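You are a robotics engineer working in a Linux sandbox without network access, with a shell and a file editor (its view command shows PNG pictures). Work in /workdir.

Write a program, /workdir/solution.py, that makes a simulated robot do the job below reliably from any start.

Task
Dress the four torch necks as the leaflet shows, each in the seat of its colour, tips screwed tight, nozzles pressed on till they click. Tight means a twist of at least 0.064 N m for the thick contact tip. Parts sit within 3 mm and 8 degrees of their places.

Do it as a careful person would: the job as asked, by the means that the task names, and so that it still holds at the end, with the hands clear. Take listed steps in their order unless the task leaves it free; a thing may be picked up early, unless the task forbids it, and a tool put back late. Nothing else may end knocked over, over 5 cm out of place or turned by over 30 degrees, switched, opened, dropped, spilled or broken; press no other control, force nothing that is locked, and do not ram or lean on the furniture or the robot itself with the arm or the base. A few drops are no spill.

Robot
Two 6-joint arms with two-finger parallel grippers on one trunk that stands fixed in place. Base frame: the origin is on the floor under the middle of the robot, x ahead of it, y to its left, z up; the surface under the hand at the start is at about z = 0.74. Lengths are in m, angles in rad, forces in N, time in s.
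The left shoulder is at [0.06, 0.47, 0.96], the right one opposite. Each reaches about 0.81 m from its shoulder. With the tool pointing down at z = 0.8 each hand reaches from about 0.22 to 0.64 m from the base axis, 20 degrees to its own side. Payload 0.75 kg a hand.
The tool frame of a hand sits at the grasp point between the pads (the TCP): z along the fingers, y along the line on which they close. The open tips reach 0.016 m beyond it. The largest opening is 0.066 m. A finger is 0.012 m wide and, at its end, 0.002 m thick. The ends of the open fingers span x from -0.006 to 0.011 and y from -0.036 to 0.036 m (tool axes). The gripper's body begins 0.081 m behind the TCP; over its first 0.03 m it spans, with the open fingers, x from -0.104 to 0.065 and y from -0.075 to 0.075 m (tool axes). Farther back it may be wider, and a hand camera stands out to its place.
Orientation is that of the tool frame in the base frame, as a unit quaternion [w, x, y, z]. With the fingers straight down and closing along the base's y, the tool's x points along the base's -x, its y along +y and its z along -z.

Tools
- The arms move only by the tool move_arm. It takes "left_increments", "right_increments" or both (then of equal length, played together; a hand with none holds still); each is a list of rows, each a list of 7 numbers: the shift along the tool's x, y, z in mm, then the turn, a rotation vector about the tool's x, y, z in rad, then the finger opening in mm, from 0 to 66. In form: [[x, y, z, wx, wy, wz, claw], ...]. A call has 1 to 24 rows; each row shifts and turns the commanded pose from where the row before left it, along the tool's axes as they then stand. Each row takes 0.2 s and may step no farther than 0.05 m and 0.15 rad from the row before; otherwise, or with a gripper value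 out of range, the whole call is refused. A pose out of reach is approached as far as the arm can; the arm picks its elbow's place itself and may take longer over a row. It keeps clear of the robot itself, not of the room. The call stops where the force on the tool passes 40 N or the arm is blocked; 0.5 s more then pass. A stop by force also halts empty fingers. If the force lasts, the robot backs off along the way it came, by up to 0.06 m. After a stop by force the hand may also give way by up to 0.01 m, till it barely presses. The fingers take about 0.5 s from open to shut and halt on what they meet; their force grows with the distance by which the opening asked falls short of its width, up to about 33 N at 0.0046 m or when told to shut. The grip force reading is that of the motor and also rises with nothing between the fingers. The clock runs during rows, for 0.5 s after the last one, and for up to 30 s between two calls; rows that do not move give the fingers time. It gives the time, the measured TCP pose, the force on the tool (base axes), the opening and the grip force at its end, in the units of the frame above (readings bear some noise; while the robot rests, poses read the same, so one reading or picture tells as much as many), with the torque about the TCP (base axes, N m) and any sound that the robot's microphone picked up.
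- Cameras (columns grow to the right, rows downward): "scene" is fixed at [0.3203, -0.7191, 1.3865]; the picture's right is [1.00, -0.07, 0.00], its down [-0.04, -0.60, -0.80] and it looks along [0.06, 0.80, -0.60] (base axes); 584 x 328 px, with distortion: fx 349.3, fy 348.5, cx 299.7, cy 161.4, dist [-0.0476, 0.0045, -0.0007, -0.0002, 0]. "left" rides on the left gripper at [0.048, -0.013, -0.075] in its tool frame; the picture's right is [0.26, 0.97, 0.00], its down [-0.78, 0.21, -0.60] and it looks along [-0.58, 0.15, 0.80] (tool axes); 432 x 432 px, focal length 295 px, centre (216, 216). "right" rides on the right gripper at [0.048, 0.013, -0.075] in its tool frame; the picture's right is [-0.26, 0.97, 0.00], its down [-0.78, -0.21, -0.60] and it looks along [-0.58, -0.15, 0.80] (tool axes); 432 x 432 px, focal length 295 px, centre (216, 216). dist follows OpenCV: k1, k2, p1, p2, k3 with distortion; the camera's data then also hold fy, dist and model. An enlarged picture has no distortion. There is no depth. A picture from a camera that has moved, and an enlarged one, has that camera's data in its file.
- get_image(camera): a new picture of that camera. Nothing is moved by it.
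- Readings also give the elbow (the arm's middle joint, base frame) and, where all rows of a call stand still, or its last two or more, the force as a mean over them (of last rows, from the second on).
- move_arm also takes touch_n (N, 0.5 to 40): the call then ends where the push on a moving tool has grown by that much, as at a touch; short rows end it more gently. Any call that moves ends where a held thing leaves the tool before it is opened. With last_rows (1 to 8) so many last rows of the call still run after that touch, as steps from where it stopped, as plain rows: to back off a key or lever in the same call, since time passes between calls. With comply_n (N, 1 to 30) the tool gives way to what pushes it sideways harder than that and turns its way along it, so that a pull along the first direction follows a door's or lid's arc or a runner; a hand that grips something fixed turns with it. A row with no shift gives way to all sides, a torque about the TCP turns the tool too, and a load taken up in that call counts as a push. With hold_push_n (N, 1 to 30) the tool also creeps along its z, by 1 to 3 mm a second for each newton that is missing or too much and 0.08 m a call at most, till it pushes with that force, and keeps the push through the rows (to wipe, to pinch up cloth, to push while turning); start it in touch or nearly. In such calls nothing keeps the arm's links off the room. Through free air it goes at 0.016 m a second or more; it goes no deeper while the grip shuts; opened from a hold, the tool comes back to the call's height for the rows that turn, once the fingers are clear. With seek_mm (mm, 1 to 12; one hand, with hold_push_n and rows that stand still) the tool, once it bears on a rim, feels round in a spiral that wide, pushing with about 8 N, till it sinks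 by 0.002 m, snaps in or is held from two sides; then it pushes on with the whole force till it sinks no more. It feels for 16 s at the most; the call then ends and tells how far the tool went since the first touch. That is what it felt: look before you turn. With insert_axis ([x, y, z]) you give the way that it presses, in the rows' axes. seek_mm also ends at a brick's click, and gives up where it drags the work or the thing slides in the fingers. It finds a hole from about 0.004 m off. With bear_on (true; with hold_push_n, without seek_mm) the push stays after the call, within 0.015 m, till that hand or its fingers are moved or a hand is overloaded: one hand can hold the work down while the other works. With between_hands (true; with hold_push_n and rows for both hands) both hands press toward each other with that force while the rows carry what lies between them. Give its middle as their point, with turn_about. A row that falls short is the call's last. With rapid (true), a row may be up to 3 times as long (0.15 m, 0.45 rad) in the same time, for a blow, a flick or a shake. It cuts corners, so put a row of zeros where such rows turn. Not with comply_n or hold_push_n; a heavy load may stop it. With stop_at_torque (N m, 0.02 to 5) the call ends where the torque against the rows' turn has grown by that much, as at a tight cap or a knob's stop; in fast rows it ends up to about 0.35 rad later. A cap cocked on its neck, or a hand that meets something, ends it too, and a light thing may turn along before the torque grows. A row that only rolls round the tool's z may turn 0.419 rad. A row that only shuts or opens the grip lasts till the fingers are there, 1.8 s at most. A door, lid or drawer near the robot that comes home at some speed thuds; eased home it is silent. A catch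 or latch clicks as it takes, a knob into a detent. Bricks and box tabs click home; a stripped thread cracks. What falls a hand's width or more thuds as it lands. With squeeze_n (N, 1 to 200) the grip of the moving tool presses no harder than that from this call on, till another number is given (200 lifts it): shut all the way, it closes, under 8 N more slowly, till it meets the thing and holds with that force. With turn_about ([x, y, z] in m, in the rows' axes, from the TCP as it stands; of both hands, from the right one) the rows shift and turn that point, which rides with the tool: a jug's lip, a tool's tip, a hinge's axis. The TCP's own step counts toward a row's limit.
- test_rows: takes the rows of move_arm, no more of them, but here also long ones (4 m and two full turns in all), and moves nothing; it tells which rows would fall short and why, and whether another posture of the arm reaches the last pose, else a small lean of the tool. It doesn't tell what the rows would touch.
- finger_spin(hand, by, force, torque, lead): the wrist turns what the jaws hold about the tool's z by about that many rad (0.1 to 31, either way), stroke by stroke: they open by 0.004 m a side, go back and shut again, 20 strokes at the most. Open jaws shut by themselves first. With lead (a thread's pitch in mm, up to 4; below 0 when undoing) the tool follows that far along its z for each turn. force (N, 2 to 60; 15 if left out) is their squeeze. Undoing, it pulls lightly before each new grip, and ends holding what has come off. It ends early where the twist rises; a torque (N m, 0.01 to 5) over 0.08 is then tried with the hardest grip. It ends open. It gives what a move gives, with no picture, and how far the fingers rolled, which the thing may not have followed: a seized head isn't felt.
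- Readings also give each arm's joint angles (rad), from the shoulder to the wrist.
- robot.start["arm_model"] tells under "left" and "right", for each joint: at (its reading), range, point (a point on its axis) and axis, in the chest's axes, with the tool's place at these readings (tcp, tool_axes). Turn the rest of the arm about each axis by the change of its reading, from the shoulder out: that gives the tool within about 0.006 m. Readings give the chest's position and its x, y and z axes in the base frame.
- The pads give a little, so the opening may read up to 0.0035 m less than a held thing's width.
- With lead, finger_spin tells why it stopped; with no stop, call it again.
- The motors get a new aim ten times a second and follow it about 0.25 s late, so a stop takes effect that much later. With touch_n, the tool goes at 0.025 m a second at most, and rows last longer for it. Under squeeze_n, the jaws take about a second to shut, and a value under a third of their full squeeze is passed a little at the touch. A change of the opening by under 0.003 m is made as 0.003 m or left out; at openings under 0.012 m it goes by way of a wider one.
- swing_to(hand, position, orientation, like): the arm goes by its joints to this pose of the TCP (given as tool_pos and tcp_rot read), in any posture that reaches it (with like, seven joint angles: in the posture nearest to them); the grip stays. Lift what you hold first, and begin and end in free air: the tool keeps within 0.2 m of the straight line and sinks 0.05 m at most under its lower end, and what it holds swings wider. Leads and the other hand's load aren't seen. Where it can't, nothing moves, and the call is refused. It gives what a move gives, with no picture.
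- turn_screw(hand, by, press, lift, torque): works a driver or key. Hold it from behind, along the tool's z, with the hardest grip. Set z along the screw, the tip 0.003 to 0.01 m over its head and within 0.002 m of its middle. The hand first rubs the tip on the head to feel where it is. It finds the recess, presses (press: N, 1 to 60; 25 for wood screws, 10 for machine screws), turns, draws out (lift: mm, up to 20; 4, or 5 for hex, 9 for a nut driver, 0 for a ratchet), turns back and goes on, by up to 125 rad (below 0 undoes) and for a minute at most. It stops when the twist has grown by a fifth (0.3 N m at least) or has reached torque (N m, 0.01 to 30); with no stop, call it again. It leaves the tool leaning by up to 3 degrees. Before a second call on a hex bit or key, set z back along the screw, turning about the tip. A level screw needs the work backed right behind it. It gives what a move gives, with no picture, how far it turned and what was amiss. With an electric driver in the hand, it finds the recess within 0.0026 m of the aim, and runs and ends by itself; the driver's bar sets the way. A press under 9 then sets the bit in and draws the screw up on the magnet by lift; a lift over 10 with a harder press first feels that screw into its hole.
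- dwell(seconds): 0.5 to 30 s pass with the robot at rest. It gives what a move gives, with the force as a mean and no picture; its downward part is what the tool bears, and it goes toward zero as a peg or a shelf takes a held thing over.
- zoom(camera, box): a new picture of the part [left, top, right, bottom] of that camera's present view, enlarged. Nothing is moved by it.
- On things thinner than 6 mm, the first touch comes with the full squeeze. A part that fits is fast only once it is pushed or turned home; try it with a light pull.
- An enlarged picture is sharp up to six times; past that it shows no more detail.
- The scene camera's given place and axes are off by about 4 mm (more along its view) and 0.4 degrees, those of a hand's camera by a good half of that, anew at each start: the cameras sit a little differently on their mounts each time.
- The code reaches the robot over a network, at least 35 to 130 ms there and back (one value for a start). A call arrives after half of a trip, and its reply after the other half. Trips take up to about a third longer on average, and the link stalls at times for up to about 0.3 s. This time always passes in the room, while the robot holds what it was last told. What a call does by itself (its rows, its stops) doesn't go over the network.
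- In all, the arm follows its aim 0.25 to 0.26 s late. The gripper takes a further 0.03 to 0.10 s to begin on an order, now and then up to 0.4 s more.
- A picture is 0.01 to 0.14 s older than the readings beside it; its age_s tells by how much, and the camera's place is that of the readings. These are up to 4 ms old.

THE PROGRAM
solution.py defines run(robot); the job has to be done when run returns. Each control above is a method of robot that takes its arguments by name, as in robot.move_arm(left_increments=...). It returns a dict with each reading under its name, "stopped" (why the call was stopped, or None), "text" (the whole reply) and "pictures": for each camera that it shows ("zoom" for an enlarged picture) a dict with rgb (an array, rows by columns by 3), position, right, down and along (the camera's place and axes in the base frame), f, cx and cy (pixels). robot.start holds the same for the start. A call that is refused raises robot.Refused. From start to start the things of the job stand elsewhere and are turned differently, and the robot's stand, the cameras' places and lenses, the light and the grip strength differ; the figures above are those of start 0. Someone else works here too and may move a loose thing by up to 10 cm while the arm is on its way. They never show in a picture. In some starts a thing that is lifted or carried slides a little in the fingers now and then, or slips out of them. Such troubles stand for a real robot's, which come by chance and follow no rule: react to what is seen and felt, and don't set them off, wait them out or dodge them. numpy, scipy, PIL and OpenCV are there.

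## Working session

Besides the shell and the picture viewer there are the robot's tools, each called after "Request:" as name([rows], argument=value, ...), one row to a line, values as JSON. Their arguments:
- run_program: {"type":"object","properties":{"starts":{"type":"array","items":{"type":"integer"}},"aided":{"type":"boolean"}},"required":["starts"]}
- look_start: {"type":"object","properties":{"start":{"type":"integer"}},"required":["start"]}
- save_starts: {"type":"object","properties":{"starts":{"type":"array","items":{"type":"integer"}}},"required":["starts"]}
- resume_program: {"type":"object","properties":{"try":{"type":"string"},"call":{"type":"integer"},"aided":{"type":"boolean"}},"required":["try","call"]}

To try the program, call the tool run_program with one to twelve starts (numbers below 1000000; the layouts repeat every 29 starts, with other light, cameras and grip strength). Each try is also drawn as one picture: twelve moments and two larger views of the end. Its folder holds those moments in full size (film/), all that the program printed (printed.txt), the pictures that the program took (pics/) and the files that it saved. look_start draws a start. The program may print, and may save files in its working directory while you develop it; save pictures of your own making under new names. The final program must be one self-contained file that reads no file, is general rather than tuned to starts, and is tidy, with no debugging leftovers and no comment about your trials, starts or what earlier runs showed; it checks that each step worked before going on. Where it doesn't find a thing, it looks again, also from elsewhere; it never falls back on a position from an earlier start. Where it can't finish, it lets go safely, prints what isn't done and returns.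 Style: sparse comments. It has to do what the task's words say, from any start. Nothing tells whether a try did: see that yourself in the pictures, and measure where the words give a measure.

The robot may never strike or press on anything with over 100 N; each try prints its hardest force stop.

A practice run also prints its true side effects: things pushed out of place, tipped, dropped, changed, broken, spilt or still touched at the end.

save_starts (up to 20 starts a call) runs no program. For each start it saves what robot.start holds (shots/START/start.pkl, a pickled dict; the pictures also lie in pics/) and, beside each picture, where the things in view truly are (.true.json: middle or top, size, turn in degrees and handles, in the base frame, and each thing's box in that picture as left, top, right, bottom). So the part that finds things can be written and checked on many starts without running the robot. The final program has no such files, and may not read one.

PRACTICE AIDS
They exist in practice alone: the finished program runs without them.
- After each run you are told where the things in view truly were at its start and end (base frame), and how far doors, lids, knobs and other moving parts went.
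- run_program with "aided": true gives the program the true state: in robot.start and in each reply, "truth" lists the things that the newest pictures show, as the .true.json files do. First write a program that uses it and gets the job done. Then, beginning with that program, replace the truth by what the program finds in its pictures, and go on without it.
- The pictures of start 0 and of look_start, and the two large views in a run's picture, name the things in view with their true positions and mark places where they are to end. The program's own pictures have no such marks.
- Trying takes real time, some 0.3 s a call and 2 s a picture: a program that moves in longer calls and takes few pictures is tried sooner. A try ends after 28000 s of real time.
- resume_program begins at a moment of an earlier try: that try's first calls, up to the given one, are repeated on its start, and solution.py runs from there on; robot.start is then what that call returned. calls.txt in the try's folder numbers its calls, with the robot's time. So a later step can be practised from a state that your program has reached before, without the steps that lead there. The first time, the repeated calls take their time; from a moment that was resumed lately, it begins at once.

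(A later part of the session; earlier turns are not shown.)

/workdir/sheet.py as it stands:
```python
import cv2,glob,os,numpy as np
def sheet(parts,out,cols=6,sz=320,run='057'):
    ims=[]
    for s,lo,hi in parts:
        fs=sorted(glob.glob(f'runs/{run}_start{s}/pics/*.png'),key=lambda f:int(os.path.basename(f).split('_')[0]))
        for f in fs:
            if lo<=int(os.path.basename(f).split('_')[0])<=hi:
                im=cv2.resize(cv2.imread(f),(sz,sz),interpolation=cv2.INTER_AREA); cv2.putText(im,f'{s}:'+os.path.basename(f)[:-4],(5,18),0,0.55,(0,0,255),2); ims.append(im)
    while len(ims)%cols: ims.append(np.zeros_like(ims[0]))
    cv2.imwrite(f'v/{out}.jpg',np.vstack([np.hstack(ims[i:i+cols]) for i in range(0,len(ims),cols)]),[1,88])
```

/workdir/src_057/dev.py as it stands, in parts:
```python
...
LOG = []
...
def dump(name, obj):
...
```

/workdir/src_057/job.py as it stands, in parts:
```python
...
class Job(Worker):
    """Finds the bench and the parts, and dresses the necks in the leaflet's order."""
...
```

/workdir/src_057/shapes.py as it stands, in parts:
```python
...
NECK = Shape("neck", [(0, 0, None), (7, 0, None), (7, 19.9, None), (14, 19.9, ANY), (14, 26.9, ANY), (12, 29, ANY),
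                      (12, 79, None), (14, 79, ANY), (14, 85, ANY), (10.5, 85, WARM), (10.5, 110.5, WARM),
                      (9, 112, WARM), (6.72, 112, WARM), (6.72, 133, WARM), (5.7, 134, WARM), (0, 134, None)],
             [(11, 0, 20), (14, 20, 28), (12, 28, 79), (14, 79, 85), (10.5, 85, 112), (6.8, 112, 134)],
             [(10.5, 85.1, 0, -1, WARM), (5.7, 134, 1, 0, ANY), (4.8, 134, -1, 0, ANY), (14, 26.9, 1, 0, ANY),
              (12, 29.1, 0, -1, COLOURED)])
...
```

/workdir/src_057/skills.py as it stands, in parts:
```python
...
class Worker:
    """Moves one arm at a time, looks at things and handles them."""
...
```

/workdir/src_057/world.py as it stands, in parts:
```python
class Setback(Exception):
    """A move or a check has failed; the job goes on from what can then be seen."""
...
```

```bash
cd /workdir && python - <<'E'
import glob,os
for s in [71,73]:
    fs=sorted(glob.glob(f'runs/058_start{s}/pics/*.png'),key=lambda f:int(os.path.basename(f).split('_')[0]))
    print(s,' '.join(os.path.basename(f)[:-4].replace('_left','L').replace('_right','R').replace('_zoom','z').replace('_scene','S') for f in fs[40:150]))
E
cat src/shapes.py
```

```text
71 132L 143L 160z 164R 178R 181R 183R 186R 188R 191L 193L 195L 198L 200L 202L 204L 206L 209L 211L 213L 216R 218R 220R 222R 225R 227R 229R 238R 251z 253R 262R 267R 269R 271R 273R 276L 278L 281L 283L 286R 298R 309z 313L 328L 331L 333L 335L 339R 341R 343R 345R 348R 356R 364R 368L 377L 378z 381L 382z 383z 401L 402z 404L 414L 415z 420L 421z 422z 432L 433z 436L 445L 446z 451L 452z 453z 471L 472z 477R 478z 480R 481z 483R 485R 487R 489R 492L 494L 496L 498L 501L 502z 505R 506z 508R 509z 512L 513z 515L 516z 518L 520L 522L 524L 526L 528L 531L 534R 536R 538R
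73 121R 132R 134R 137R 139R 141R 144L 147L 149L 151L 154L 156L 158L 160L 162L 164L 166L 169L 172R 174R 176R 179R 181R 183R 187L 197L 212z 216R 228R 241R 244z 248L 258L 273z 275L 286L 287z 290L 291z 292z 306L 307z 309L 321L 322z 326L 327z 328z 338L 339z 342L 352L 353z 358L 359z 360z 376L 377z 381R 383R 385R 387R 389R 392L 394L 396L 398L 401L 402z 405R 406z 408R 409z 412L 413z 415L 416z 418L 420L 422L 424L 427L 429L 431L 433L 436R 438R 440R 442R 444R 446R 450L 451z 454R 455z 457R 458z 461L 462z 464L 465z 467L 470L 472L 474L 477R 479R 481R 483R 486L


# The world frame has the base's heights, its origin under the middle of the rail and y along the rail.
TABLE = 0.74
RAIL_TOP = 0.7715
RAIL = np.array([(-0.035, -0.145, TABLE), (0.035, 0.145, RAIL_TOP)])
TIP_REST = np.array([(-0.1289, -0.0949, TABLE), (-0.1011, 0.0949, 0.7516)])
HOLDER = np.array([(-0.1997, 0.2176, TABLE), (0.0797, 0.2725, 0.7628)])
RAIL_LUGS = np.array([(-0.012, -0.167, TABLE), (0.012, 0.167, 0.749)])
NEIGHBOURS = [np.array([(-0.3, -1, TABLE), (0.6, -0.44, 0.88)]), np.array([(-0.3, 0.46, TABLE), (0.6, 1, 0.85)])]
WORK_AREA = np.array([(-0.279, -0.435), (0.29, 0.435)])
LEAFLET_WIDTH = 0.42
POCKETS = np.array([(0.07 * i - 0.165, 0.245, 0.7436) for i in range(4)])
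SEATS = np.array([(0, 0.072 * (1.5 - i), RAIL_TOP) for i in range(4)])
LABELS = SEATS + (-0.0254, 0, 0.0006)
FOOT = 0.0197


def fixture_edges(eye):
    E = [box_outline(*TIP_REST, eye, COLOURED, (6, 24, 3)), box_outline(*HOLDER, eye, DARK, (24, 6, 3), False),
         rect_edge((0, 0, RAIL_TOP), *RAIL[1, :2], ANY, 8, 20)]
    for i in range(4):
        E += [rect_edge(LABELS[i], 0.0076, 0.0201, DARK, 3, 7), rect_edge(LABELS[i], 0.0057, 0.0182, BRIGHT, 3, 7),
              rect_edge(SEATS[i], 0.0075, 0.0097, DARK, 4, 4),
              circle_edge(np.array((-0.115, 0.048 * (1.5 - i), TIP_REST[1, 2])), 0.004, DARK, 10)]
    return np.vstack(E)


class Shape:
    """A body of revolution about z, with the origin at its lower end. Sizes are given in mm.

    profile: corners (r, z, look of the face that follows), round the section with the body on the left;
    posts: cylinders (r, z0, z1) that enclose it; marks: circles (r, z, outward r, outward z, look) on its faces.
    """

    def __init__(self, name, profile, posts, marks=()):
        self.name = name
        self.corners = 1e-3 * np.array([p[:2] for p in profile], float)
        self.looks = [p[2] for p in profile]
        self.posts = 1e-3 * np.array(posts, float)
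        self.marks = marks
        self.radius, self.length = self.corners.max(0)
        d = np.roll(self.corners, -1, 0) - self.corners
        self.normals = np.column_stack([d[:, 1], -d[:, 0]]) / np.linalg.norm(d, axis=1)[:, None]
        section = np.zeros((int(self.length * 1e4) + 12, int(self.radius * 1e4) + 12), np.uint8)
        cv2.fillPoly(section, [np.round(self.corners * 1e4 + (0, 5)).astype(np.int32)], 1)
        self.section = cv2.erode(section, np.ones((5, 5), np.uint8))
        self.shell = np.vstack([circle_edge(z * EZ, r, 0, 12)[:, :3] for r, z0, z1 in self.posts
                                for z in np.linspace(z0, z1, int((z1 - z0) / 0.009) + 2)])

    def distance(self, P):
        rho, z = np.hypot(P[..., 0], P[..., 1]), P[..., 2]
        out = np.inf
        for r, z0, z1 in self.posts:
            a, b = rho - r, np.maximum(z0 - z, z - z1)
            out = np.minimum(out, np.hypot(np.maximum(a, 0), np.maximum(b, 0)) + np.minimum(np.maximum(a, b), 0))
        return out

    def covers(self, T, X, eye):
        P, e = apply(inv(T), X), apply(inv(T), eye)
        return np.any([behind_post(P, e, (0, 0), r + 0.0006, z0, z1) for r, z0, z1 in self.posts], 0)

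    def hides(self, X, eye):
        d = eye - X
        steps = np.arange(0.001, np.hypot(self.length, 2 * self.radius), 0.001)
        P = X[:, None] + steps[:, None] * (d / np.linalg.norm(d, axis=1)[:, None])[:, None]
        rows = np.clip(P[..., 2] * 1e4 + 5, 0, len(self.section) - 1).astype(int)
        cols = np.minimum(np.hypot(P[..., 0], P[..., 1]) * 1e4, self.section.shape[1] - 1).astype(int)
        return self.section[rows, cols].any(1)

    def edges(self, eye, pitch):
        """The outline and the marks as seen from eye, in the body's frame."""
        E, far, side = [np.zeros((0, 10))], max(np.hypot(eye[0], eye[1]), 1e-6), np.arctan2(eye[1], eye[0])

        def ring(r, z, out, look):
            C = circle_edge(z * EZ, r, look, max(8, int(2 * np.pi * r / pitch)))
            radial = C[:, 6:9].copy()
            C[:, 6:9] = out[0] * radial + out[1] * EZ
            return C, lambda n: ((n[0] * radial + n[1] * EZ) * (eye - C[:, :3])).sum(1) > 0

        for k, ((r, z), n, look) in enumerate(zip(self.corners, self.normals, self.looks)):
            (r1, z1), before = self.corners[(k + 1) % len(self.corners)], self.normals[k - 1]
            if look is not None and n[0] > 0.5 and z1 - z > 0.003:
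                c = (r - (eye[2] - z) * n[1] / n[0]) / far
                for a in (side - np.arccos(c), side + np.arccos(c)) if abs(c) < 0.97 else ():
                    e = rz(a)[:, 0]
                    E.append(line_edge(r * e + z * EZ, r1 * e + z1 * EZ, e, look, int((z1 - z) / pitch) + 1))
            if look is not None and r > 0.002 and before[0] * n[1] - before[1] * n[0] > 0.3:
                C, facing = ring(r, z, before + n, look)
                E.append(C[facing(before) != facing(n)])
        for r, z, dr, dz, look in self.marks:
            C, facing = ring(1e-3 * r, 1e-3 * z, (dr, dz), look)
            E.append(C[facing((abs(dz), abs(dr)))])
        E = np.vstack(E)
        return E[~self.hides(E[:, :3], eye)]


NECK = Shape("neck", [(0, 0, None), (7, 0, None), (7, 19.9, None), (14, 19.9, ANY), (14, 26.9, ANY), (12, 29, ANY),
                      (12, 79, None), (14, 79, ANY), (14, 85, ANY), (10.5, 85, WARM), (10.5, 110.5, WARM),
                      (9, 112, WARM), (6.72, 112, WARM), (6.72, 133, WARM), (5.7, 134, WARM), (0, 134, None)],
             [(11, 0, 20), (14, 20, 28), (12, 28, 79), (14, 79, 85), (10.5, 85, 112), (6.8, 112, 134)],
             [(10.5, 85.1, 0, -1, WARM), (5.7, 134, 1, 0, ANY), (4.8, 134, -1, 0, ANY), (14, 26.9, 1, 0, ANY),
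              (12, 29.1, 0, -1, COLOURED)])
RING = Shape("ring", [(11.8, 0, WARM), (14.5, 0, WARM), (15, 0.5, WARM), (15, 9.5, WARM), (14.5, 10, WARM),
                      (11.8, 10, None), (11, 9.2, WARM), (11, 0.8, WARM)], [(15, 0, 10)])
DIFFUSER = Shape("diffuser", [(8, 0, ANY), (9.7, 0, ANY), (10.1, 0.4, ANY), (10.1, 18.7, BRIGHT), (9.7, 19.1, BRIGHT),
                              (8, 19.1, None), (7.2, 18.3, BRIGHT), (7.2, 0.8, None)], [(10.1, 0, 19)],
                 [(10.1, 18.75, 1, 0, BRIGHT), (7.4, 18.5, -1, 0, BRIGHT)])
TIP = Shape("tip", [(0, 0, None), (3.15, 0, WARM), (4, 1.6, None), (3.7, 2.2, WARM), (3.7, 8.5, None), (6, 8.5, WARM),
                    (6, 26.7, WARM), (3.5, 34.5, WARM), (0, 34.5, None)], [(4, 0, 8.5), (6, 8.5, 28), (5, 28, 34.5)])
NOZZLE = Shape("nozzle", [(11.7, 0, None), (14, 0, ANY), (14, 46, WARM), (10, 67, WARM), (7.5, 67, None),
                          (10.9, 46, None), (10.9, 0.8, None)], [(14, 0, 52), (12.4, 52, 67)], [(14, 46, 0, -1, WARM)])


# A finger's cross-sections in the tool frame: z, the range of x, the range of y beyond half the opening.
FINGER = 1e-3 * np.array([(16, -1.6, 8.4, 0, 2.2), (-20, -14, 17, 3.4, 18.5), (-38, -25, 27, 5.2, 27),
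                          (-52, -29, 30, 6.5, 28), (-70, -21, 21, 7, 28)])
# Boxes of the right gripper's body: slide, camera, bracket, wrist.
BODY = 1e-3 * np.array([[(-25, -76, -100), (25, 76, -70)], [(25, 0, -92), (62, 27, -68)],
                        [(-105, -26, -130), (-25, 26, -81)], [(-36, -32, -215), (28, 32, -100)]])
# Balls round the gripper (centre, radius) that are to stay off the front edge (x, z) of the robot's deck.
BALLS = 1e-3 * np.array([(0, -27, -88, 89), (0, 27, -88, 89), (0, -33, -31, 67), (0, 33, -31, 67), (-94, 0, -123, 63)])
DECK_EDGE = (0.146, 0.823)


def finger_corners(opening, side, sections=FINGER):
    return np.array([(x, side * (opening / 2 + y), z)
                     for z, x0, x1, y0, y1 in sections for x in (x0, x1) for y in (y0, y1)])


def fingertips(opening):
    return np.vstack([finger_corners(opening, side, FINGER[:2]) for side in (-1, 1)])


def finger_edges(opening):
    E, ends = [], 1e-3 * np.array([(8, 0, 16.1), (-1.2, 0, 16.1), (-21.1, 5.4, -40), (8.9, 3.4, 14), (16, 17.5, -20)])
    for s in (-1, 1):
        a, b, c, d, e = ends * (1, s, 1) + (0, s * opening / 2, 0)
        E += [line_edge(a, b, (0, -s, 1), DARK, 8), line_edge(b, c, (-1, -s, 0), DARK, 24),
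              line_edge(d, e, (1, 0.3 * s, 0.5), DARK, 18)]
    return np.vstack(E)


def grid(*ranges):
    """Points on the faces of a box, given as (from, to, largest step) for each axis."""
    axes = [np.linspace(a, b, int(np.ceil(abs(b - a) / step)) + 1) for a, b, step in ranges]
    P = np.stack(np.meshgrid(*axes, indexing="ij"), -1)
    skin = np.ones(P.shape[:3], bool)
    skin[1:-1, 1:-1, 1:-1] = False
    return P[skin]


def finger_shell():
    P = []
    for z in 1e-3 * np.array([16, 13, 9, 5, 0, -6, -13, -20, -28, -36, -44, -52, -61]):
        x0, x1, y0, y1 = (np.interp(-z, -FINGER[:, 0], FINGER[:, k]) for k in (1, 2, 3, 4))
        x0, x1 = min(x0, -0.004), max(x1, 0.011)
        step = 0.0052 if z > -0.001 else 0.011
        xs, ys = np.linspace(x0, x1, int((x1 - x0) / step) + 2), np.linspace(y0, y1, int((y1 - y0) / step) + 2)
        P += [(x, y, z) for x in xs for y in ys if x in (x0, x1) or y in (y0, y1)]
    return np.array(P)


FINGER_SHELL = finger_shell()
FINGER_PLANES = ConvexHull(finger_corners(0, 1)).equations
BODY_SHELL = np.vstack([grid(*[(a, b, 0.024 if lo[2] < -0.2 else 0.014) for a, b in zip(lo, hi)]) for lo, hi in BODY])


def gripper_shell(hand, opening):
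    """Points on the gripper in the tool frame, and the room that each is to keep."""
    finger = FINGER_SHELL + opening / 2 * EY
    P = np.vstack([finger, finger * (1, -1, 1), BODY_SHELL * (1, 1 if hand == "right" else -1, 1)])
    return P, np.clip(0.03 * (0.016 - P[:, 2]), 0, 0.003)


def behind_fingers(X, eye, opening, margin=0.0006):
    hidden = np.zeros(len(X), bool)
    for side in (-1, 1):
        a, b = (P * (1, side, 1) - opening / 2 * EY for P in (eye, X))
        start = FINGER_PLANES[:, :3] @ a + FINGER_PLANES[:, 3] - margin
        slope = (b - a) @ FINGER_PLANES[:, :3].T
        t = -start / np.where(np.abs(slope) < 1e-12, 1e-12, slope)
        hidden |= np.where(slope < 0, t, 0).max(1) < np.where(slope >= 0, t, 1).min(1)
    return hidden
```

```bash
cd /workdir && python -c "
from sheet import sheet
sheet([(71,404,481)],'a',5,380,'058')
sheet([(73,309,377),(73,401,409)],'b',6,320,'058')"
awk '$1>=430 && $1<=470 {printf "%s:%s:%s ", $1,$2,substr($4,1,1)}' runs/058_start71/calls.txt; echo;  awk '$1>=335 && $1<=375 {printf "%s:%s:%s ", $1,$2,substr($4,1,1)}' runs/058_start73/calls.txt; cat src/dev.py | head -120; cat r1.py mk
```

```text
430:787.8:m 431:787.9:g 432:788.0:z 433:791.0:m 434:791.1:g 435:791.2:z 436:795.5:m 437:795.7:g 438:797.8:m 439:797.9:g 440:800.1:m 441:800.2:g 442:802.7:m 443:802.8:g 444:807.0:m 445:809.5:m 446:809.6:g 447:813.6:m 448:813.7:g 449:816.2:m 450:816.3:g 451:818.7:m 452:818.9:g 453:831.4:m 454:831.5:g 455:831.6:z 456:836.3:m 457:840.6:m 458:840.7:g 459:840.8:z 460:843.1:m 461:843.2:g 462:843.3:z 463:847.8:m 464:851.8:m 465:851.9:g 466:852.1:z 467:856.0:m 468:856.2:g 469:856.3:z 470:860.7:m 
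335:591.5:m 336:591.6:g 337:591.6:z 338:596.4:m 339:600.6:m 340:600.6:g 341:606.4:m 342:606.4:g 343:608.4:m 344:608.5:g 345:610.6:m 346:610.7:g 347:613.1:m 348:613.1:g 349:617.3:m 350:619.5:m 351:619.6:g 352:624.1:m 353:624.2:g 354:626.4:m 355:626.4:g 356:628.8:m 357:628.9:g 358:639.4:m 359:639.5:g 360:639.6:z 361:644.9:m 362:649.1:m 363:649.2:g 364:649.2:z 365:651.1:m 366:651.1:g 367:651.2:z 368:655.5:m 369:658.8:m 370:658.9:g 371:659.0:z 372:661.4:m 373:661.4:g 374:661.5:z 375:664.9:m 

import pickle, time, copy
np.set_printoptions(precision=4, suppress=True, linewidth=170)
LOG = []
_call = Link.call
def _logged(self, name, **k):
    r = _call(self, name, **k)
    LOG.append(None)
    if name not in ('get_image', 'zoom') and JOB is not None:
        hand = k.get('hand') or ('left' if 'left_increments' in k else 'right'); a = JOB.arms[hand == 'right']; self.now = r if 'clock' in r else self.now
        rows = k.get(hand + '_increments', [])
        with open('moves.txt', 'a') as f:
            print('#%d %.1f %s n%d' % (len(LOG), r.get('clock', 0), hand[0], len(rows)), 'p', mm(a.T[:3, 3]), 'q', np.degrees(a.q).round(1), 'F', r.get(hand + '_ft_force'), 'M', r.get(hand + '_wrist_torque'),
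                  'op', r.get(hand + '_opening'), r.get(hand + '_grip_force'), {x: y for x, y in k.items() if 'increments' not in x} or '', (r.get('stopped') or '')[:200],
                  *[l[:170] for l in r['text'].splitlines() if l.startswith('heard') or 'out of reach' in l], file=f)
        if 'seek_mm' in k or name != 'move_arm': open('moves.txt', 'a').write('    ' + ' | '.join(l for l in r['text'].splitlines() if not l.startswith(('left_', 'right_', 'chest', 'clock')))[:500] + '\n')
    return r
Link.call = _logged
VIEWS = []
_pic = Arm.picture
def _picture(self, *a, **k):
    v = _pic(self, *a, **k); v.call = len(LOG); v.hand = self.hand; return v
Arm.picture = _picture
def _vstate(self):
    d = {k: v for k, v in self.__dict__.items() if k not in ('rgb', 'blocked')}
    d['raw'] = np.clip(np.round(self.rgb / self.gain), 0, 255).astype(np.uint8); d['blk'] = np.packbits(self.blocked)
    if LIGHT[0]: d['raw'] = _key(d['raw'])
    return d
import hashlib, glob
LIGHT = [False]; PICS = {}
def _key(raw): return hashlib.md5(np.ascontiguousarray(raw[100:110]).tobytes()).hexdigest()
def _vset(self, d):
    if isinstance(d['raw'], str): d['raw'] = cv2.imread(PICS[d['raw']])[..., ::-1] if d['raw'] in PICS else np.zeros((d['h'], d['w'], 3), np.uint8)
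    self.__dict__.update(d); self.rgb = d['raw'].astype(np.float32) * d['gain']
    self.blocked = np.unpackbits(d['blk'])[:self.h * self.w].reshape(self.h, self.w)
View.__getstate__ = _vstate; View.__setstate__ = _vset
Link.__getstate__ = lambda s: {'now': {k: v for k, v in s.now.items() if k != 'pictures'}}
def plain(o):
    return o
def dump(name, obj):
    class P(pickle.Pickler):
        def reducer_override(self, o):
            if isinstance(o, type) and globals().get(o.__name__) is o and o.__module__ == __name__ :
                return eval, ('__import__("sys").modules["builtins"].DEVG[%r]' % o.__name__,)
            if isinstance(o, Shape):
                return eval, ('__import__("sys").modules["builtins"].DEVG[%r]' % o.name.upper(),)
            return NotImplemented
    with open(name, 'wb') as f: P(f).dump(obj)
Thing.presses = 0; World.ghosts = World.phantoms = []; World.daring = 0; Job.trouble = None
import builtins; builtins.DEVG = globals()
def light(name, obj):
    LIGHT[0] = True; dump(name, obj); LIGHT[0] = False
def undump(name):
    d = os.path.dirname(name)
    if d not in PICS and 'state' not in name:
        PICS[d] = 1
        for f in glob.glob(d + '/pics/*.png'): PICS[_key(cv2.imread(f)[..., ::-1])] = f
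    with open(name, 'rb') as f: return pickle.load(f)
def rep(a, T=None, tag=''):
    e = '' if T is None else 'err %s' % (offset(T, a.T) * [1e3, 1e3, 1e3, 57.3, 57.3, 57.3]).round(2)
    print(tag, a.hand[0], '#%d t %.1f' % (len(LOG), a.link.now['clock']), (a.T[:3, 3] * 1e3).round(1), e, 'F', a.reading('ft_force'), 'op', a.reading('opening'), a.reading('grip_force'))
def draw(v, E, s=1.0, col=(0, 255, 255), im=None, r=1.0):
    if im is None: im = cv2.resize(np.clip(v.rgb[..., ::-1], 0, 255).astype(np.uint8), None, fx=s, fy=s, interpolation=cv2.INTER_CUBIC)
    for p in v.project(E[:, :3]):
        if abs(p).max() < 2000: cv2.circle(im, (int((p[0] * s - .5) * 16), int((p[1] * s - .5) * 16)), int(16 * r), col, -1, cv2.LINE_AA, 4)
    return im

import sys, os, traceback
NOTES = None; JOB = None
def note(*a):
    global NOTES
    if JOB is None: return
    if NOTES is None: NOTES = open('notes.txt', 'a')
    print('#%d %.0f' % (len(LOG), JOB.arms[0].link.now['clock']), *a, file=NOTES); NOTES.flush()
def mm(x, d=1): return (np.asarray(x) * 1e3).round(d)
def overlay(tag, shape, T, sights, extra=None):
    if JOB is None: return
    ims = []
    for v, cam, hid in sights[:2]:
        eye = cam[:3, 3]; E = shape.edges(apply(inv(T), eye), 0.002)
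        if extra: E = np.vstack([E, extra(apply(inv(T), eye))])
        E = moved(T, E)
        if hid: E = E[~hid(E[:, :3], eye)]
        keep = v.T; v.T = cam; ims.append(draw(v, E, r=0.8)); v.T = keep
    cv2.imwrite('f%04d_%s.jpg' % (len(LOG), tag), np.hstack(ims), [1, 85])
    light('f%04d_%s.pkl' % (len(LOG), tag), (shape, T, [s[0] for s in sights], JOB.world))
def wrap_fn(name, after):
    f = globals()[name]
    def g(*a, **k):
        r = f(*a, **k); after(sys._getframe(1).f_code.co_name, r, *a, **k); return r
    globals()[name] = g
def _table(who, r, shape, T, sights, *a):
    if who != 'verified':
        note('  table', shape.name, '%.2f/%d' % r[1:], mm(offset(T, r[0])[[0, 1, 5]])); overlay('table%d' % (r[1] * 100), shape, r[0], sights)
def _hand(who, r, shape, T, views, reaches, spread=0, extra=None):
    W = views[0].arm.T @ r[0]
    note('  hand', shape.name, '%.2f/%d' % r[1:], mm(offset(T, r[0])), 'yaw %.1f' % np.degrees(np.arctan2(W[1, 0], W[0, 0])) if extra else '')
    overlay('hand', shape, r[0], [(v, v.arm.mount, lambda X, eye, v=v: behind_fingers(X, eye, v.opening)) for v in views], extra)
BEST = [None]
def _shifted(who, r, shape, T, sights, *a):
    if who == '<genexpr>':
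        if BEST[0] is None or BEST[0][0][1] < r[1]: BEST[0] = r, shape, sights
        return
    note('  ' + who, getattr(shape, 'name', 'target'), '%.2f/%d' % r[1:], mm(r[0][:3, 3] - T[:3, 3])); overlay(who, shape, r[0], sights)
def _askew(who, r, shape, base, heights, sights):
    note('  askew', shape.name, '%.2f/%d' % r[1:], mm(r[0][:3, 3] - base[:3, 3])); overlay('askew', shape, r[0], sights)
SV = []
def _fp(who, r, world, views, needed): SV[:] = views
wrap_fn('find_parts', _fp); wrap_fn('fit_askew', _askew); wrap_fn('fit_on_table', _table); wrap_fn('fit_in_hand', _hand); wrap_fn('fit_shifted', _shifted)
def wrap_m(cls, name, before=None, after=None):
    f = getattr(cls, name)
    def g(self, *a, **k):
        if before: before(self, *a, **k)
        r = None
        try:
            r = f(self, *a, **k); return r
        finally:
            if after: after(self, r, *a, **k)
    g.__name__ = name; setattr(cls, name, g)

_run = run
def run(robot):
    try:
        if robot.start['clock'] > 1:
            job = resumed(robot, STATE); Job.get_bearings = lambda s: None
            PREP(job)
            _persist = Job.persist
            def stage_done(s, step, shape=None):
                name = getattr(step, '__name__', 'part')
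                if name == '<lambda>' or name == 'clear_corners' and any(s.world.stack(t) for t in s.world.seats): return
                if shape and name != 'review' and sum(t.shape is shape and t.home for t in s.world.things) == 4: return
                _persist(s, step, shape)
                if shape is not None and shape.name == UNTIL: raise Setback('enough')
            Job.persist = stage_done
            try: job.work()
            except Setback as e: print('giving up', e)
            job.wind_up(); job.report()
        else:
            _run(robot)
    except Exception:
        traceback.print_exc(file=sys.stdout)
    print('cpu %.0f' % time.process_time(), 'calls', len(LOG))
def PREP(job):
    job.trouble = 'x'; job.busy.resync(); job.busy.cmd = job.busy.q
UNTIL = 'ring'
STATE = '/workdir/runs/047_start35/state0428.pkl'
#!/bin/bash
cd /workdir
S=""; for m in kin view shapes world arm bench parts find plan skills job; do [ -f src/$m.py ] && S="$S src/$m.py"; done
cat $S src/dev.py > lib.py
cat lib.py "$@" > solution.py; python -m py_compile solution.py
```

View /workdir/v/a.jpg

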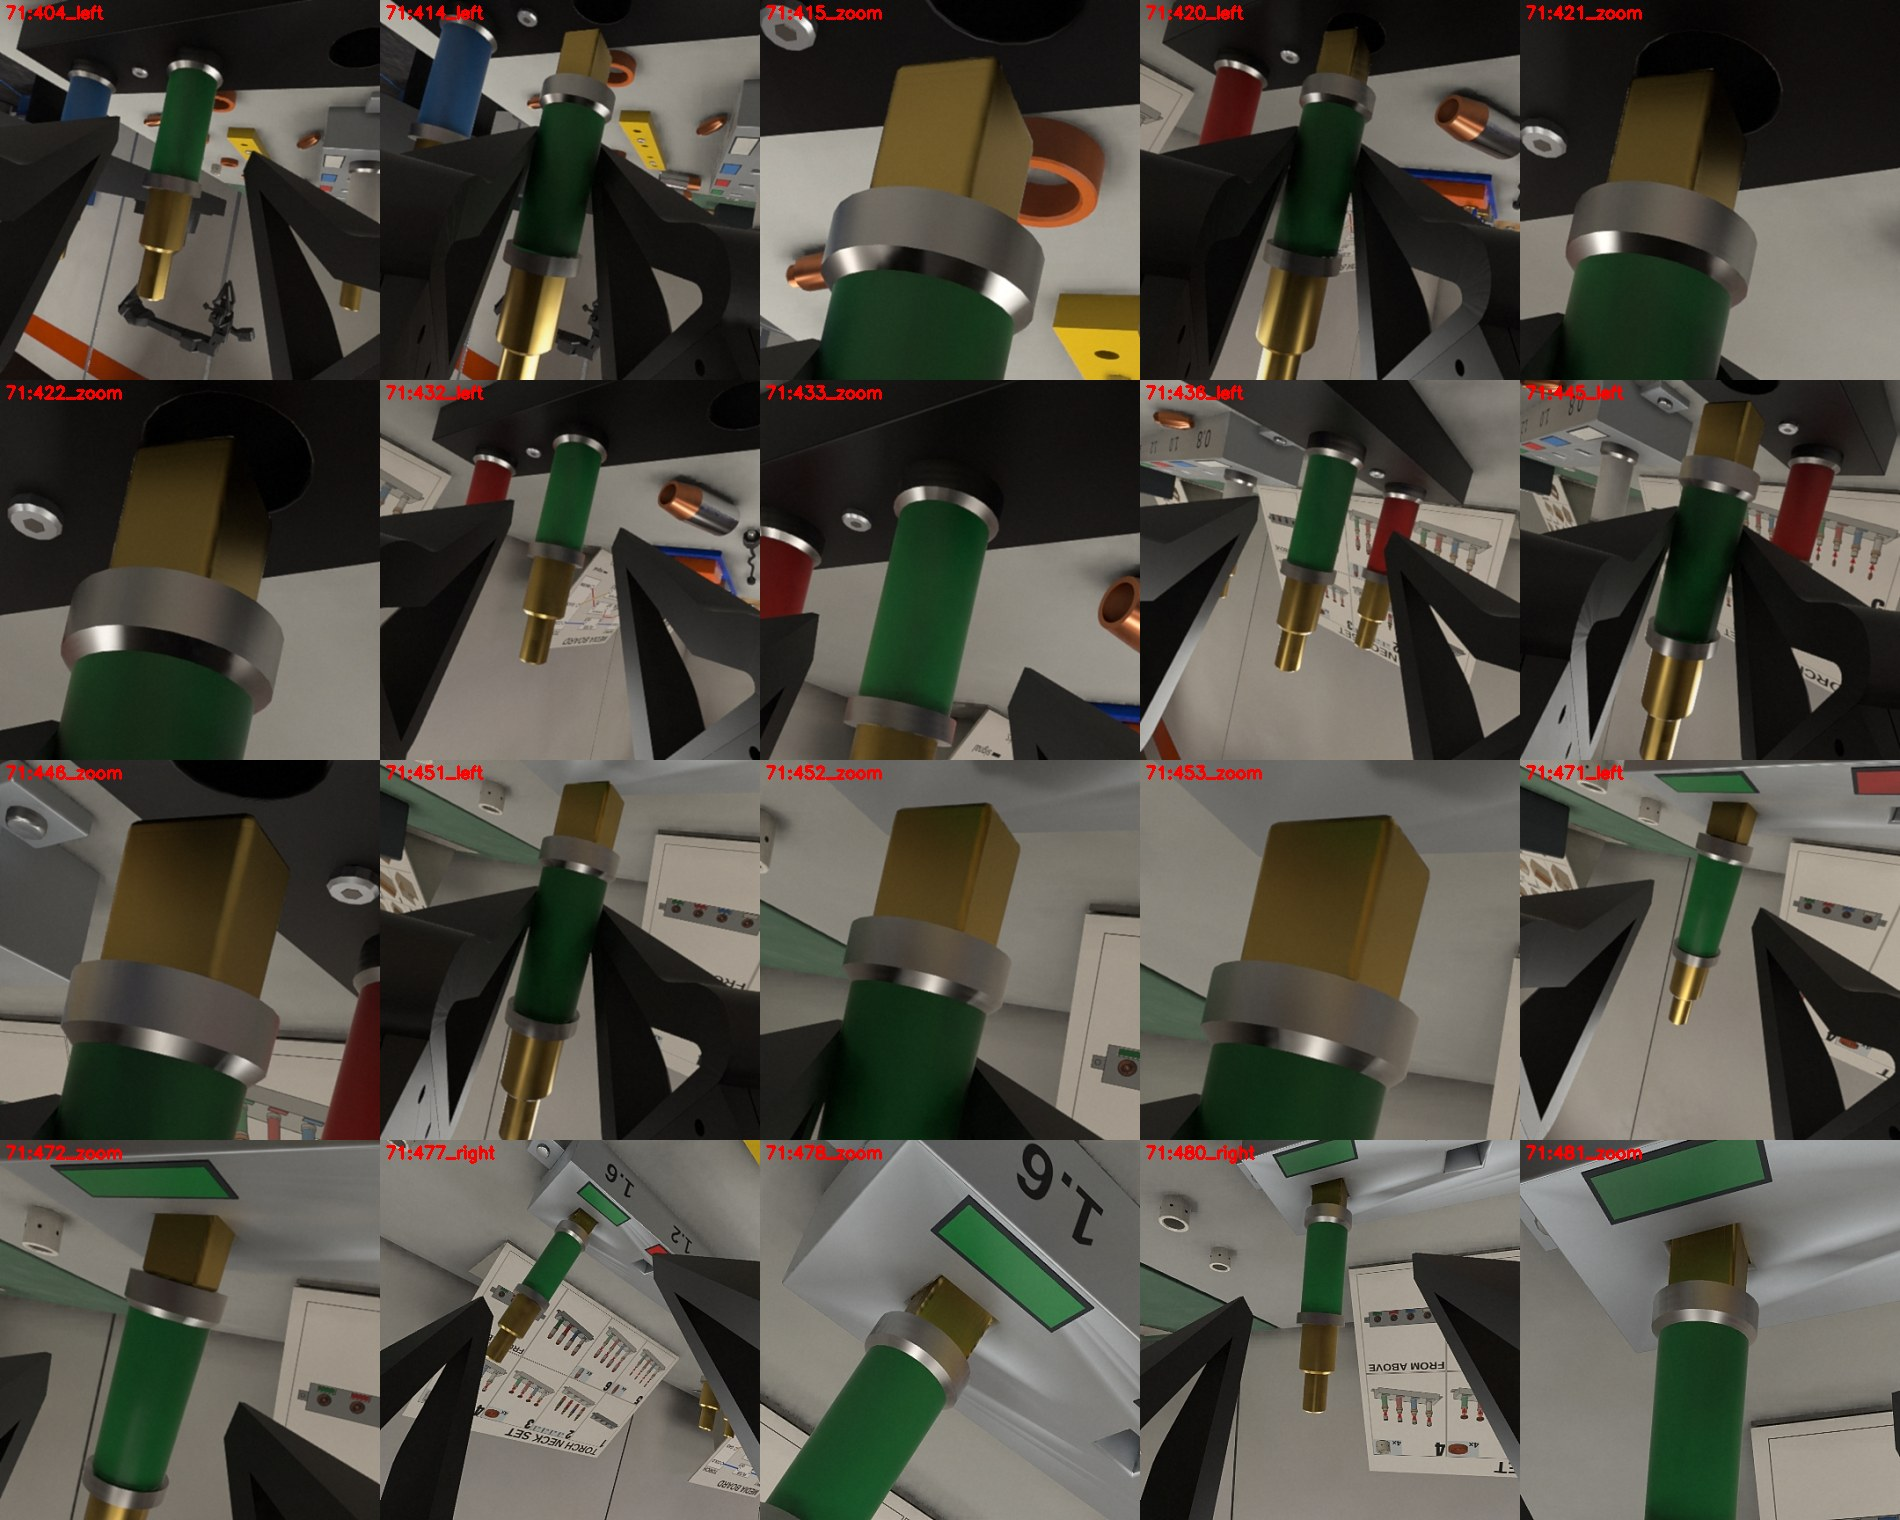

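View /workdir/v/b.jpg

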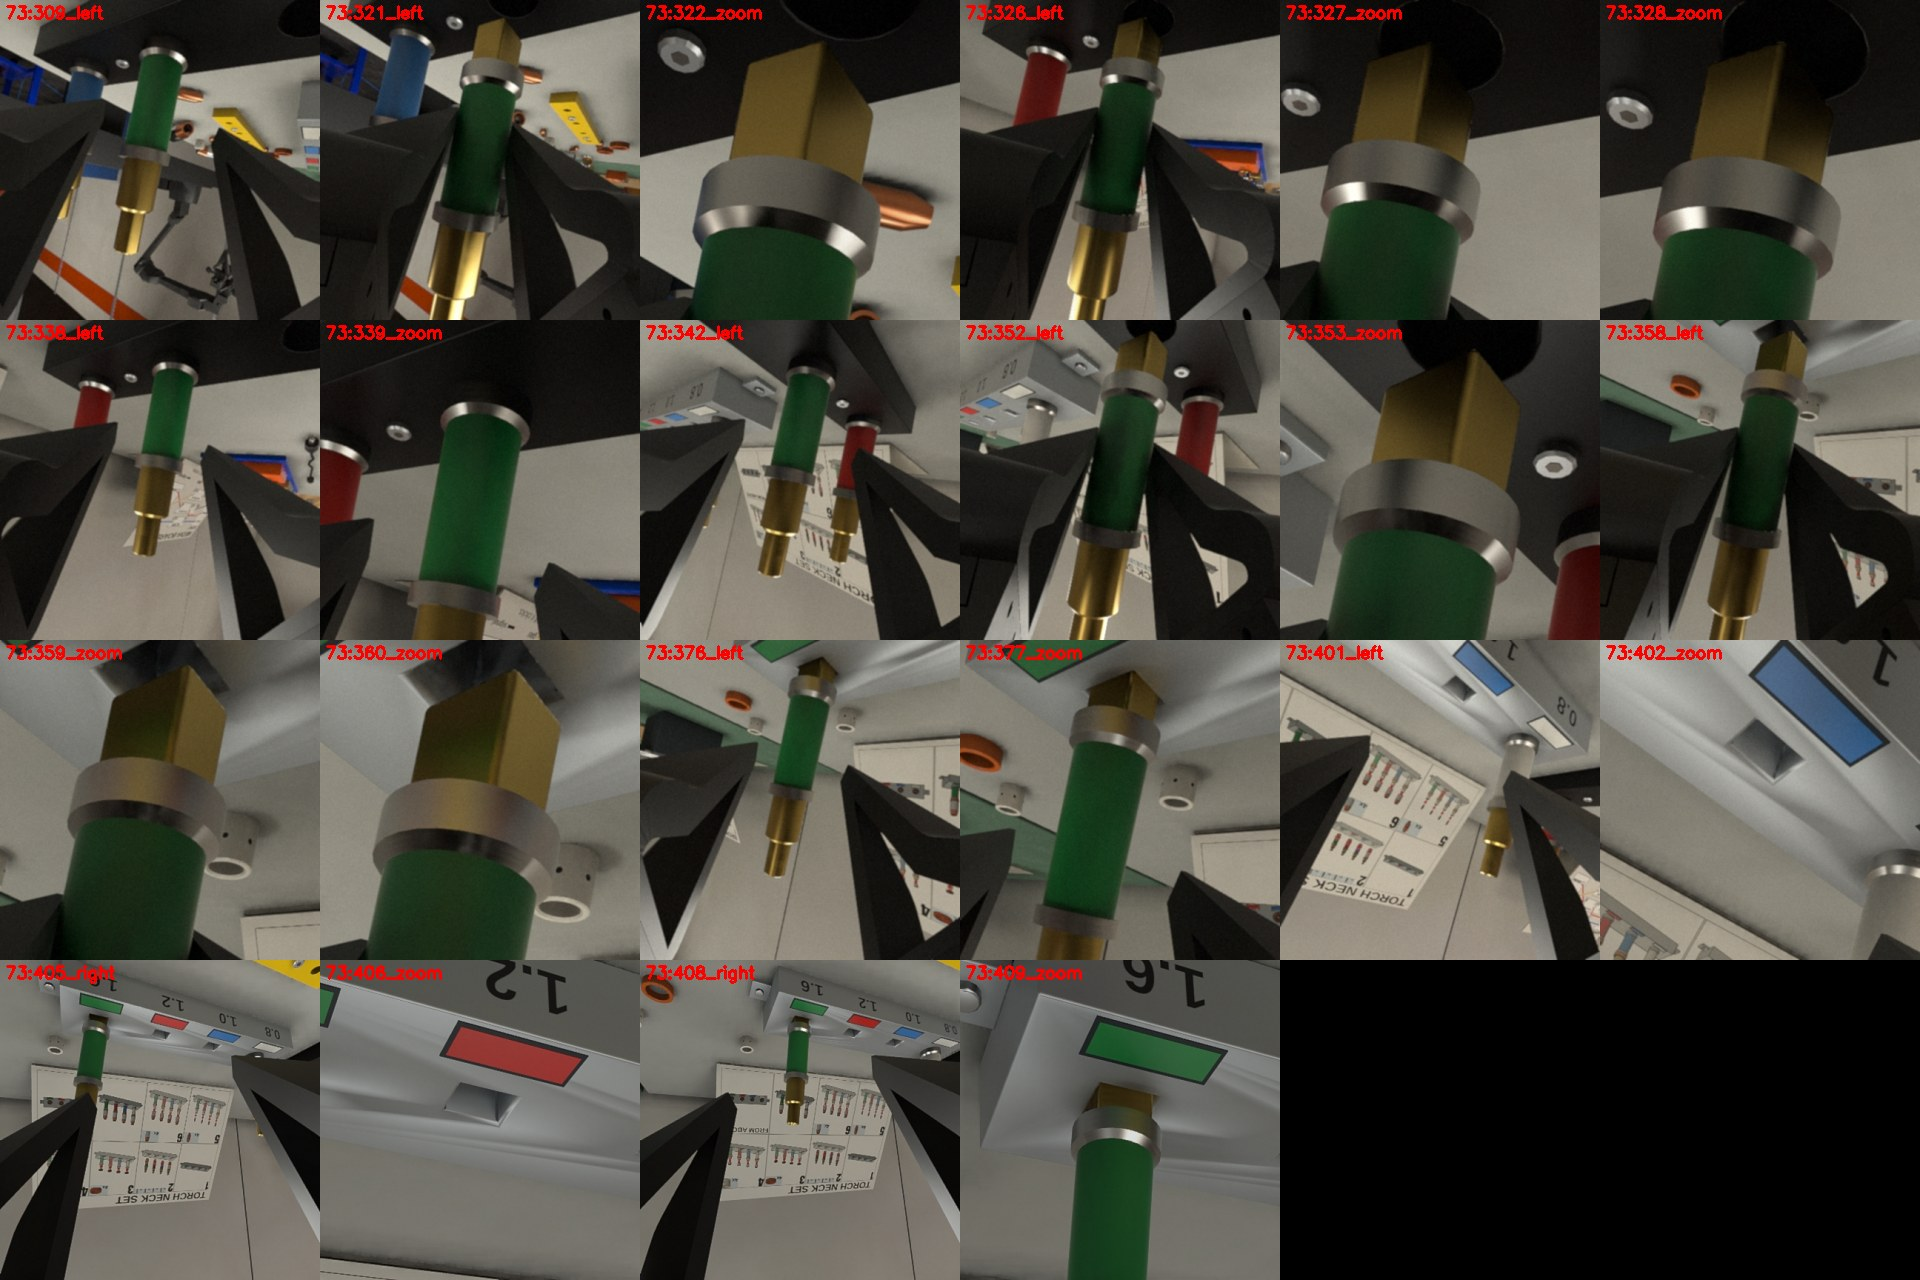

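```bash
cd /workdir && sed -n 120,220p src/dev.py | cut -c1-220; cat > r4.py <<'E'

_run = run
def run(robot):
    _persist = Job.persist
    def stage(s, step, shape=None):
        _persist(s, step, shape)
        if shape is NECK: raise Setback('enough')
    Job.persist = stage
    _lose = Worker.lose
    def lose(s, thing):
        if thing.shape is NECK and STOP: 
            dump('lost.pkl', s); raise KeyError('neck lost')
        _lose(s, thing)
    Worker.lose = lose
    Job.report = lambda s: None
    try: _run(robot)
    except Exception: traceback.print_exc(file=sys.stdout, limit=-1)
    print('cpu %.0f' % time.process_time(), 'calls', len(LOG))
STOP = True
E
./mk r4.py; cat src/world.py
```

```text
    g.__name__ = name; setattr(cls, name, g)
def deg(x): return np.degrees(x).round().astype(int)
def _hold(h): return '%s cost %.1f tilt %d az %d op %.0f skew %.1f q %s' % (h.arm.hand, h.cost, deg(np.arccos(-h.T[2, 2])), deg(np.arctan2(h.T[1, 2], h.T[0, 2])), h.opening * 1e3, h.skew, deg(h.arm.reach(h.T, h.flip)))
FITS = []
wrap_fn('fit_shape', lambda who, r, *a, **k: who == 'fit' and FITS.append(r))
def _confirm(s, r, t, views):
    b = max(FITS[-(3 if t.shape is TIP else len(np.arange(LEVELS[t.shape][2], LEVELS[t.shape][0], 0.004))):], key=lambda f: (f[1] - 0.35) * f[2]); FITS.clear()
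    note('  confirm' if r is not None else '  UNSEEN', t, '%.2f/%d' % b[1:], 'proud', mm(t.proud, 2), 'home', t.home); overlay('confirm', t.shape, b[0], [sight(s.world, v, [t]) for v in views])
def _state(s, *a):
    global JOB
    s.n = len(LOG); dump('state%04d.pkl' % len(LOG), s)
if 'Job' in globals():
    wrap_m(Worker, 'take', lambda s, t, h: note('TAKE', t, mm(t.middle, 0), _hold(h)), lambda s, r, t, h: note('  width', mm(h.arm.width)))
    wrap_m(Worker, 'push', lambda s, t, h, e: note('DRAG', t, mm(t.middle, 0), _hold(h), 'from', mm(apply(h.T, FINGERTIP), 0), 'to', mm(apply(e, FINGERTIP), 0)))
    wrap_m(Worker, 'inspect', lambda s, t: note('INSPECT', t, mm(t.middle, 0)))
    wrap_m(Worker, 'set_down', lambda s, a, *w: note('SETDOWN', a.held))
    wrap_m(Worker, 'let_go', lambda s, a, T, st=None: note('  letgo', mm(T[:3, 3], 0), 'err', mm((a.T @ a.held.T)[:3, 3] - T[:3, 3]), 'op', a.reading('opening'), 'clicks', a.clicks))
    wrap_m(Worker, 'put', lambda s, a, st, az, f: note('PUT', a.held, st, a.hand, 'az', deg(az), 'q', deg(a.reach(st.T @ pose(rz(az), LEVELS[a.held.shape][2] * EZ) @ inv(a.held.T), f))))
    wrap_m(Worker, 'press_again', lambda s, t: note('PRESS', t, t.station))
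    wrap_m(Worker, 'screw', lambda s, t: note('SCREW', t.station))
    wrap_m(Worker, 'measure', None, _confirm)
    wrap_m(Worker, 'travel', None, lambda s, r, a, g: np.abs(a.q - g).max() > 0.08 and note('  travel missed', deg(g), deg(a.q)))
    wrap_m(Arm, 'sink', None, lambda a, r, p, m, d: note('  sink', mm(apply(a.T, p) - m), 'F', a.reading('ft_force'), 'op', a.reading('opening')))
    wrap_m(Arm, 'seek', lambda a: setattr(a, 'p0', (a.T @ a.held.T)[:3, 3]), lambda a, r: note('  seek', mm((a.T @ a.held.T)[:3, 3] - a.p0) if a.held else '', 'F', a.reading('ft_force')))
    wrap_m(Arm, 'fit_mount', None, lambda a, r, v, *s: note('mount', a.hand, len(v), r, mm(offset(a.given_mount, a.mount))))
    wrap_m(Job, 'take_sight', lambda s, v, sp: setattr(v, 'T0', v.T), lambda s, r, v, sp: note('  sight', r, '%d/%.2f' % getattr(v, 'quality', (0, 0)), mm([np.linalg.norm(x) for x in np.split(offset(v.T0, v.T), 2)])))
    wrap_m(Job, 'survey', lambda s, *a: a and dump('views.pkl', list(a[0])), lambda s, r, *a: light('s%04d.pkl' % len(LOG), (s.world, SV[:])) or note('SURVEY', [(t.shape.name[0], *mm(t.middle[:2], 0).astype(int).tolist()
    wrap_m(Job, 'recover', lambda s: note('RECOVER'))
    for n in ('clear_corners', 'next_neck', 'next_part'): wrap_m(Job, n, _state)
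    wrap_m(Job, '__init__', lambda s, r: None, lambda s, r, rb: globals().__setitem__('JOB', s))
    def _sb(self, *a):
        Exception.__init__(self, *a); note('!! SETBACK', *a, '<', *[f.name for f in traceback.extract_stack()[-9:-1] if f.name != 'g'][::-1][:5])
    Setback.__init__ = _sb
def resumed(robot, path):
    global JOB
    JOB = j = undump(path); link = j.arms[0].link; link.robot = robot; link.now = robot.start; LOG[:] = [None] * j.n
    return j


class Setback(Exception):
    """A move or a check has failed; the job goes on from what can then be seen."""


# A fit or a plan that has no solution raises ValueError.
FAILURES = (Setback, ValueError)


class Station:
    """A seat or a pocket; T is the pose of a neck that stands in it."""

    def __init__(self, place, is_seat):
        self.T, self.is_seat, self.colour = pose(p=place), is_seat, None

    def __repr__(self):
        return f"the {self.colour} seat" if self.is_seat else "the holder"


class Thing:
    """A part: T is its pose in the world, or in the tool frame while it is held."""

    def __init__(self, shape, T, station=None):
        self.shape, self.T, self.station = shape, T, station
        self.colour, self.home, self.clicked, self.proud, self.presses = None, False, False, 0, 0
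        self.turn_known = shape not in (NECK, TIP)

    def __repr__(self):
        return f"{self.colour or ''} {self.shape.name}".strip()

    @property
    def middle(self):
        return apply(self.T, self.shape.length / 2 * EZ)

    @property
    def lowest(self):
        return apply(self.T, self.shape.shell)[:, 2].min()

    @property
    def upright(self):
        return abs(self.T[2, 2]) > 0.8

    @property
    def aloft(self):
        return self.T[2, 3] > RAIL_TOP + 0.035


def box_distance(X, lo, hi):
    d = np.maximum(lo - X, X - hi)
    return np.sqrt((np.maximum(d, 0) ** 2).sum(-1)) + np.minimum(d.max(-1), 0)


def corners(lo, hi):
    return np.column_stack(combinations(*zip(lo, hi)))


class Leaflet:
    """A wedge whose front leans back from the y axis of T, between two values of y."""

    def __init__(self, T, lo, hi, slope=1.05, height=0.27):
        self.T, self.span = T, (lo, hi)
        run = height / np.tan(slope)
        self.corners = apply(T, [(x, y, z) for y in self.span for x, z in ((0, 0), (run, height), (2 * run, 0))])
        self.planes = ConvexHull(self.corners).equations

    def distance(self, X):
        return (X @ self.planes[:, :3].T + self.planes[:, 3]).max(-1)


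class World:
    def __init__(self):
        self.boxes = [RAIL, RAIL_LUGS, TIP_REST, HOLDER] + NEIGHBOURS
        self.leaflet = Leaflet(pose(p=(0.085, 0, TABLE)), -0.5, 0.6)
        self.seats = [Station(p - FOOT * EZ, True) for p in SEATS]
        self.pockets = [Station(p, False) for p in POCKETS]
        self.things = [Thing(NECK, s.T, s) for s in self.pockets]
        # Things that were not found where expected, and those of them that are still kept clear of.
        self.ghosts, self.phantoms = [], []
        self.daring = 0

    @contextlib.contextmanager
    def dare(self, daring):
        """Plans with smaller margins, from 0 to 1: loose things may be nudged, and joints go near their limits."""
        self.daring = daring
        try:
            yield
        finally:
            self.daring = 0

    def stack(self, station):
        return [t for t in self.things if t.station is station]

    def loose(self, shape=None):
        return [t for t in self.things if t.station is None and shape in (None, t.shape)]

    def missing(self, shape):
        return len(self.seats) - sum(t.shape is shape for t in self.things)

    def gaps(self, X, skip=(), floor=TABLE, within=0.035):
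        """The distance of each point from the floor and all things; exact up to within."""
        flat = np.reshape(X, (-1, 3))
        out = np.minimum(flat[:, 2] - floor, within)
        i = np.flatnonzero(flat[:, 0] > self.leaflet.corners[:, 0].min() - within)
        out[i] = np.minimum(out[i], self.leaflet.distance(flat[i]))
        low = np.flatnonzero(flat[:, 2] < 0.92 + within)
        P, d = flat[low], out[low]
        x, y, z = P.T.copy()

        def near(lo, hi):
            return np.flatnonzero((z < hi[2] + within) & (y > lo[1] - within) & (y < hi[1] + within)
                                  & (x > lo[0] - within) & (x < hi[0] + within))
        for lo, hi in self.boxes:
            i = near(lo, hi)
            d[i] = np.minimum(d[i], box_distance(P[i], lo, hi))
        for t in self.things + self.phantoms:
            if t not in skip:
                ends = np.array([t.T[:3, 3], t.T[:3, 3] + t.shape.length * t.T[:3, 2]])
                i = near(ends.min(0) - t.shape.radius, ends.max(0) + t.shape.radius)
                if len(i):
                    give = 0.007 * self.daring * (t.station is None)
                    d[i] = np.minimum(d[i], t.shape.distance((P[i] - t.T[:3, 3]) @ t.T[:3, :3]) + give)
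        out[low] = d
        return out.reshape(np.shape(X)[:-1])

    def hidden(self, X, eye, skip=()):
        out = behind_box(X, eye, *RAIL) | behind_box(X, eye, *HOLDER) | behind_box(X, eye, *TIP_REST)
        if not len(X):
            return out
        centre = X.mean(0)
        ray, size = unit(centre - eye), np.linalg.norm(X - centre, axis=1).max()
        for t in self.things:
            if t not in skip and np.linalg.norm(np.cross(t.middle - eye, ray)) < size + t.shape.length:
                out |= t.shape.covers(t.T, X, eye)
        return out
```

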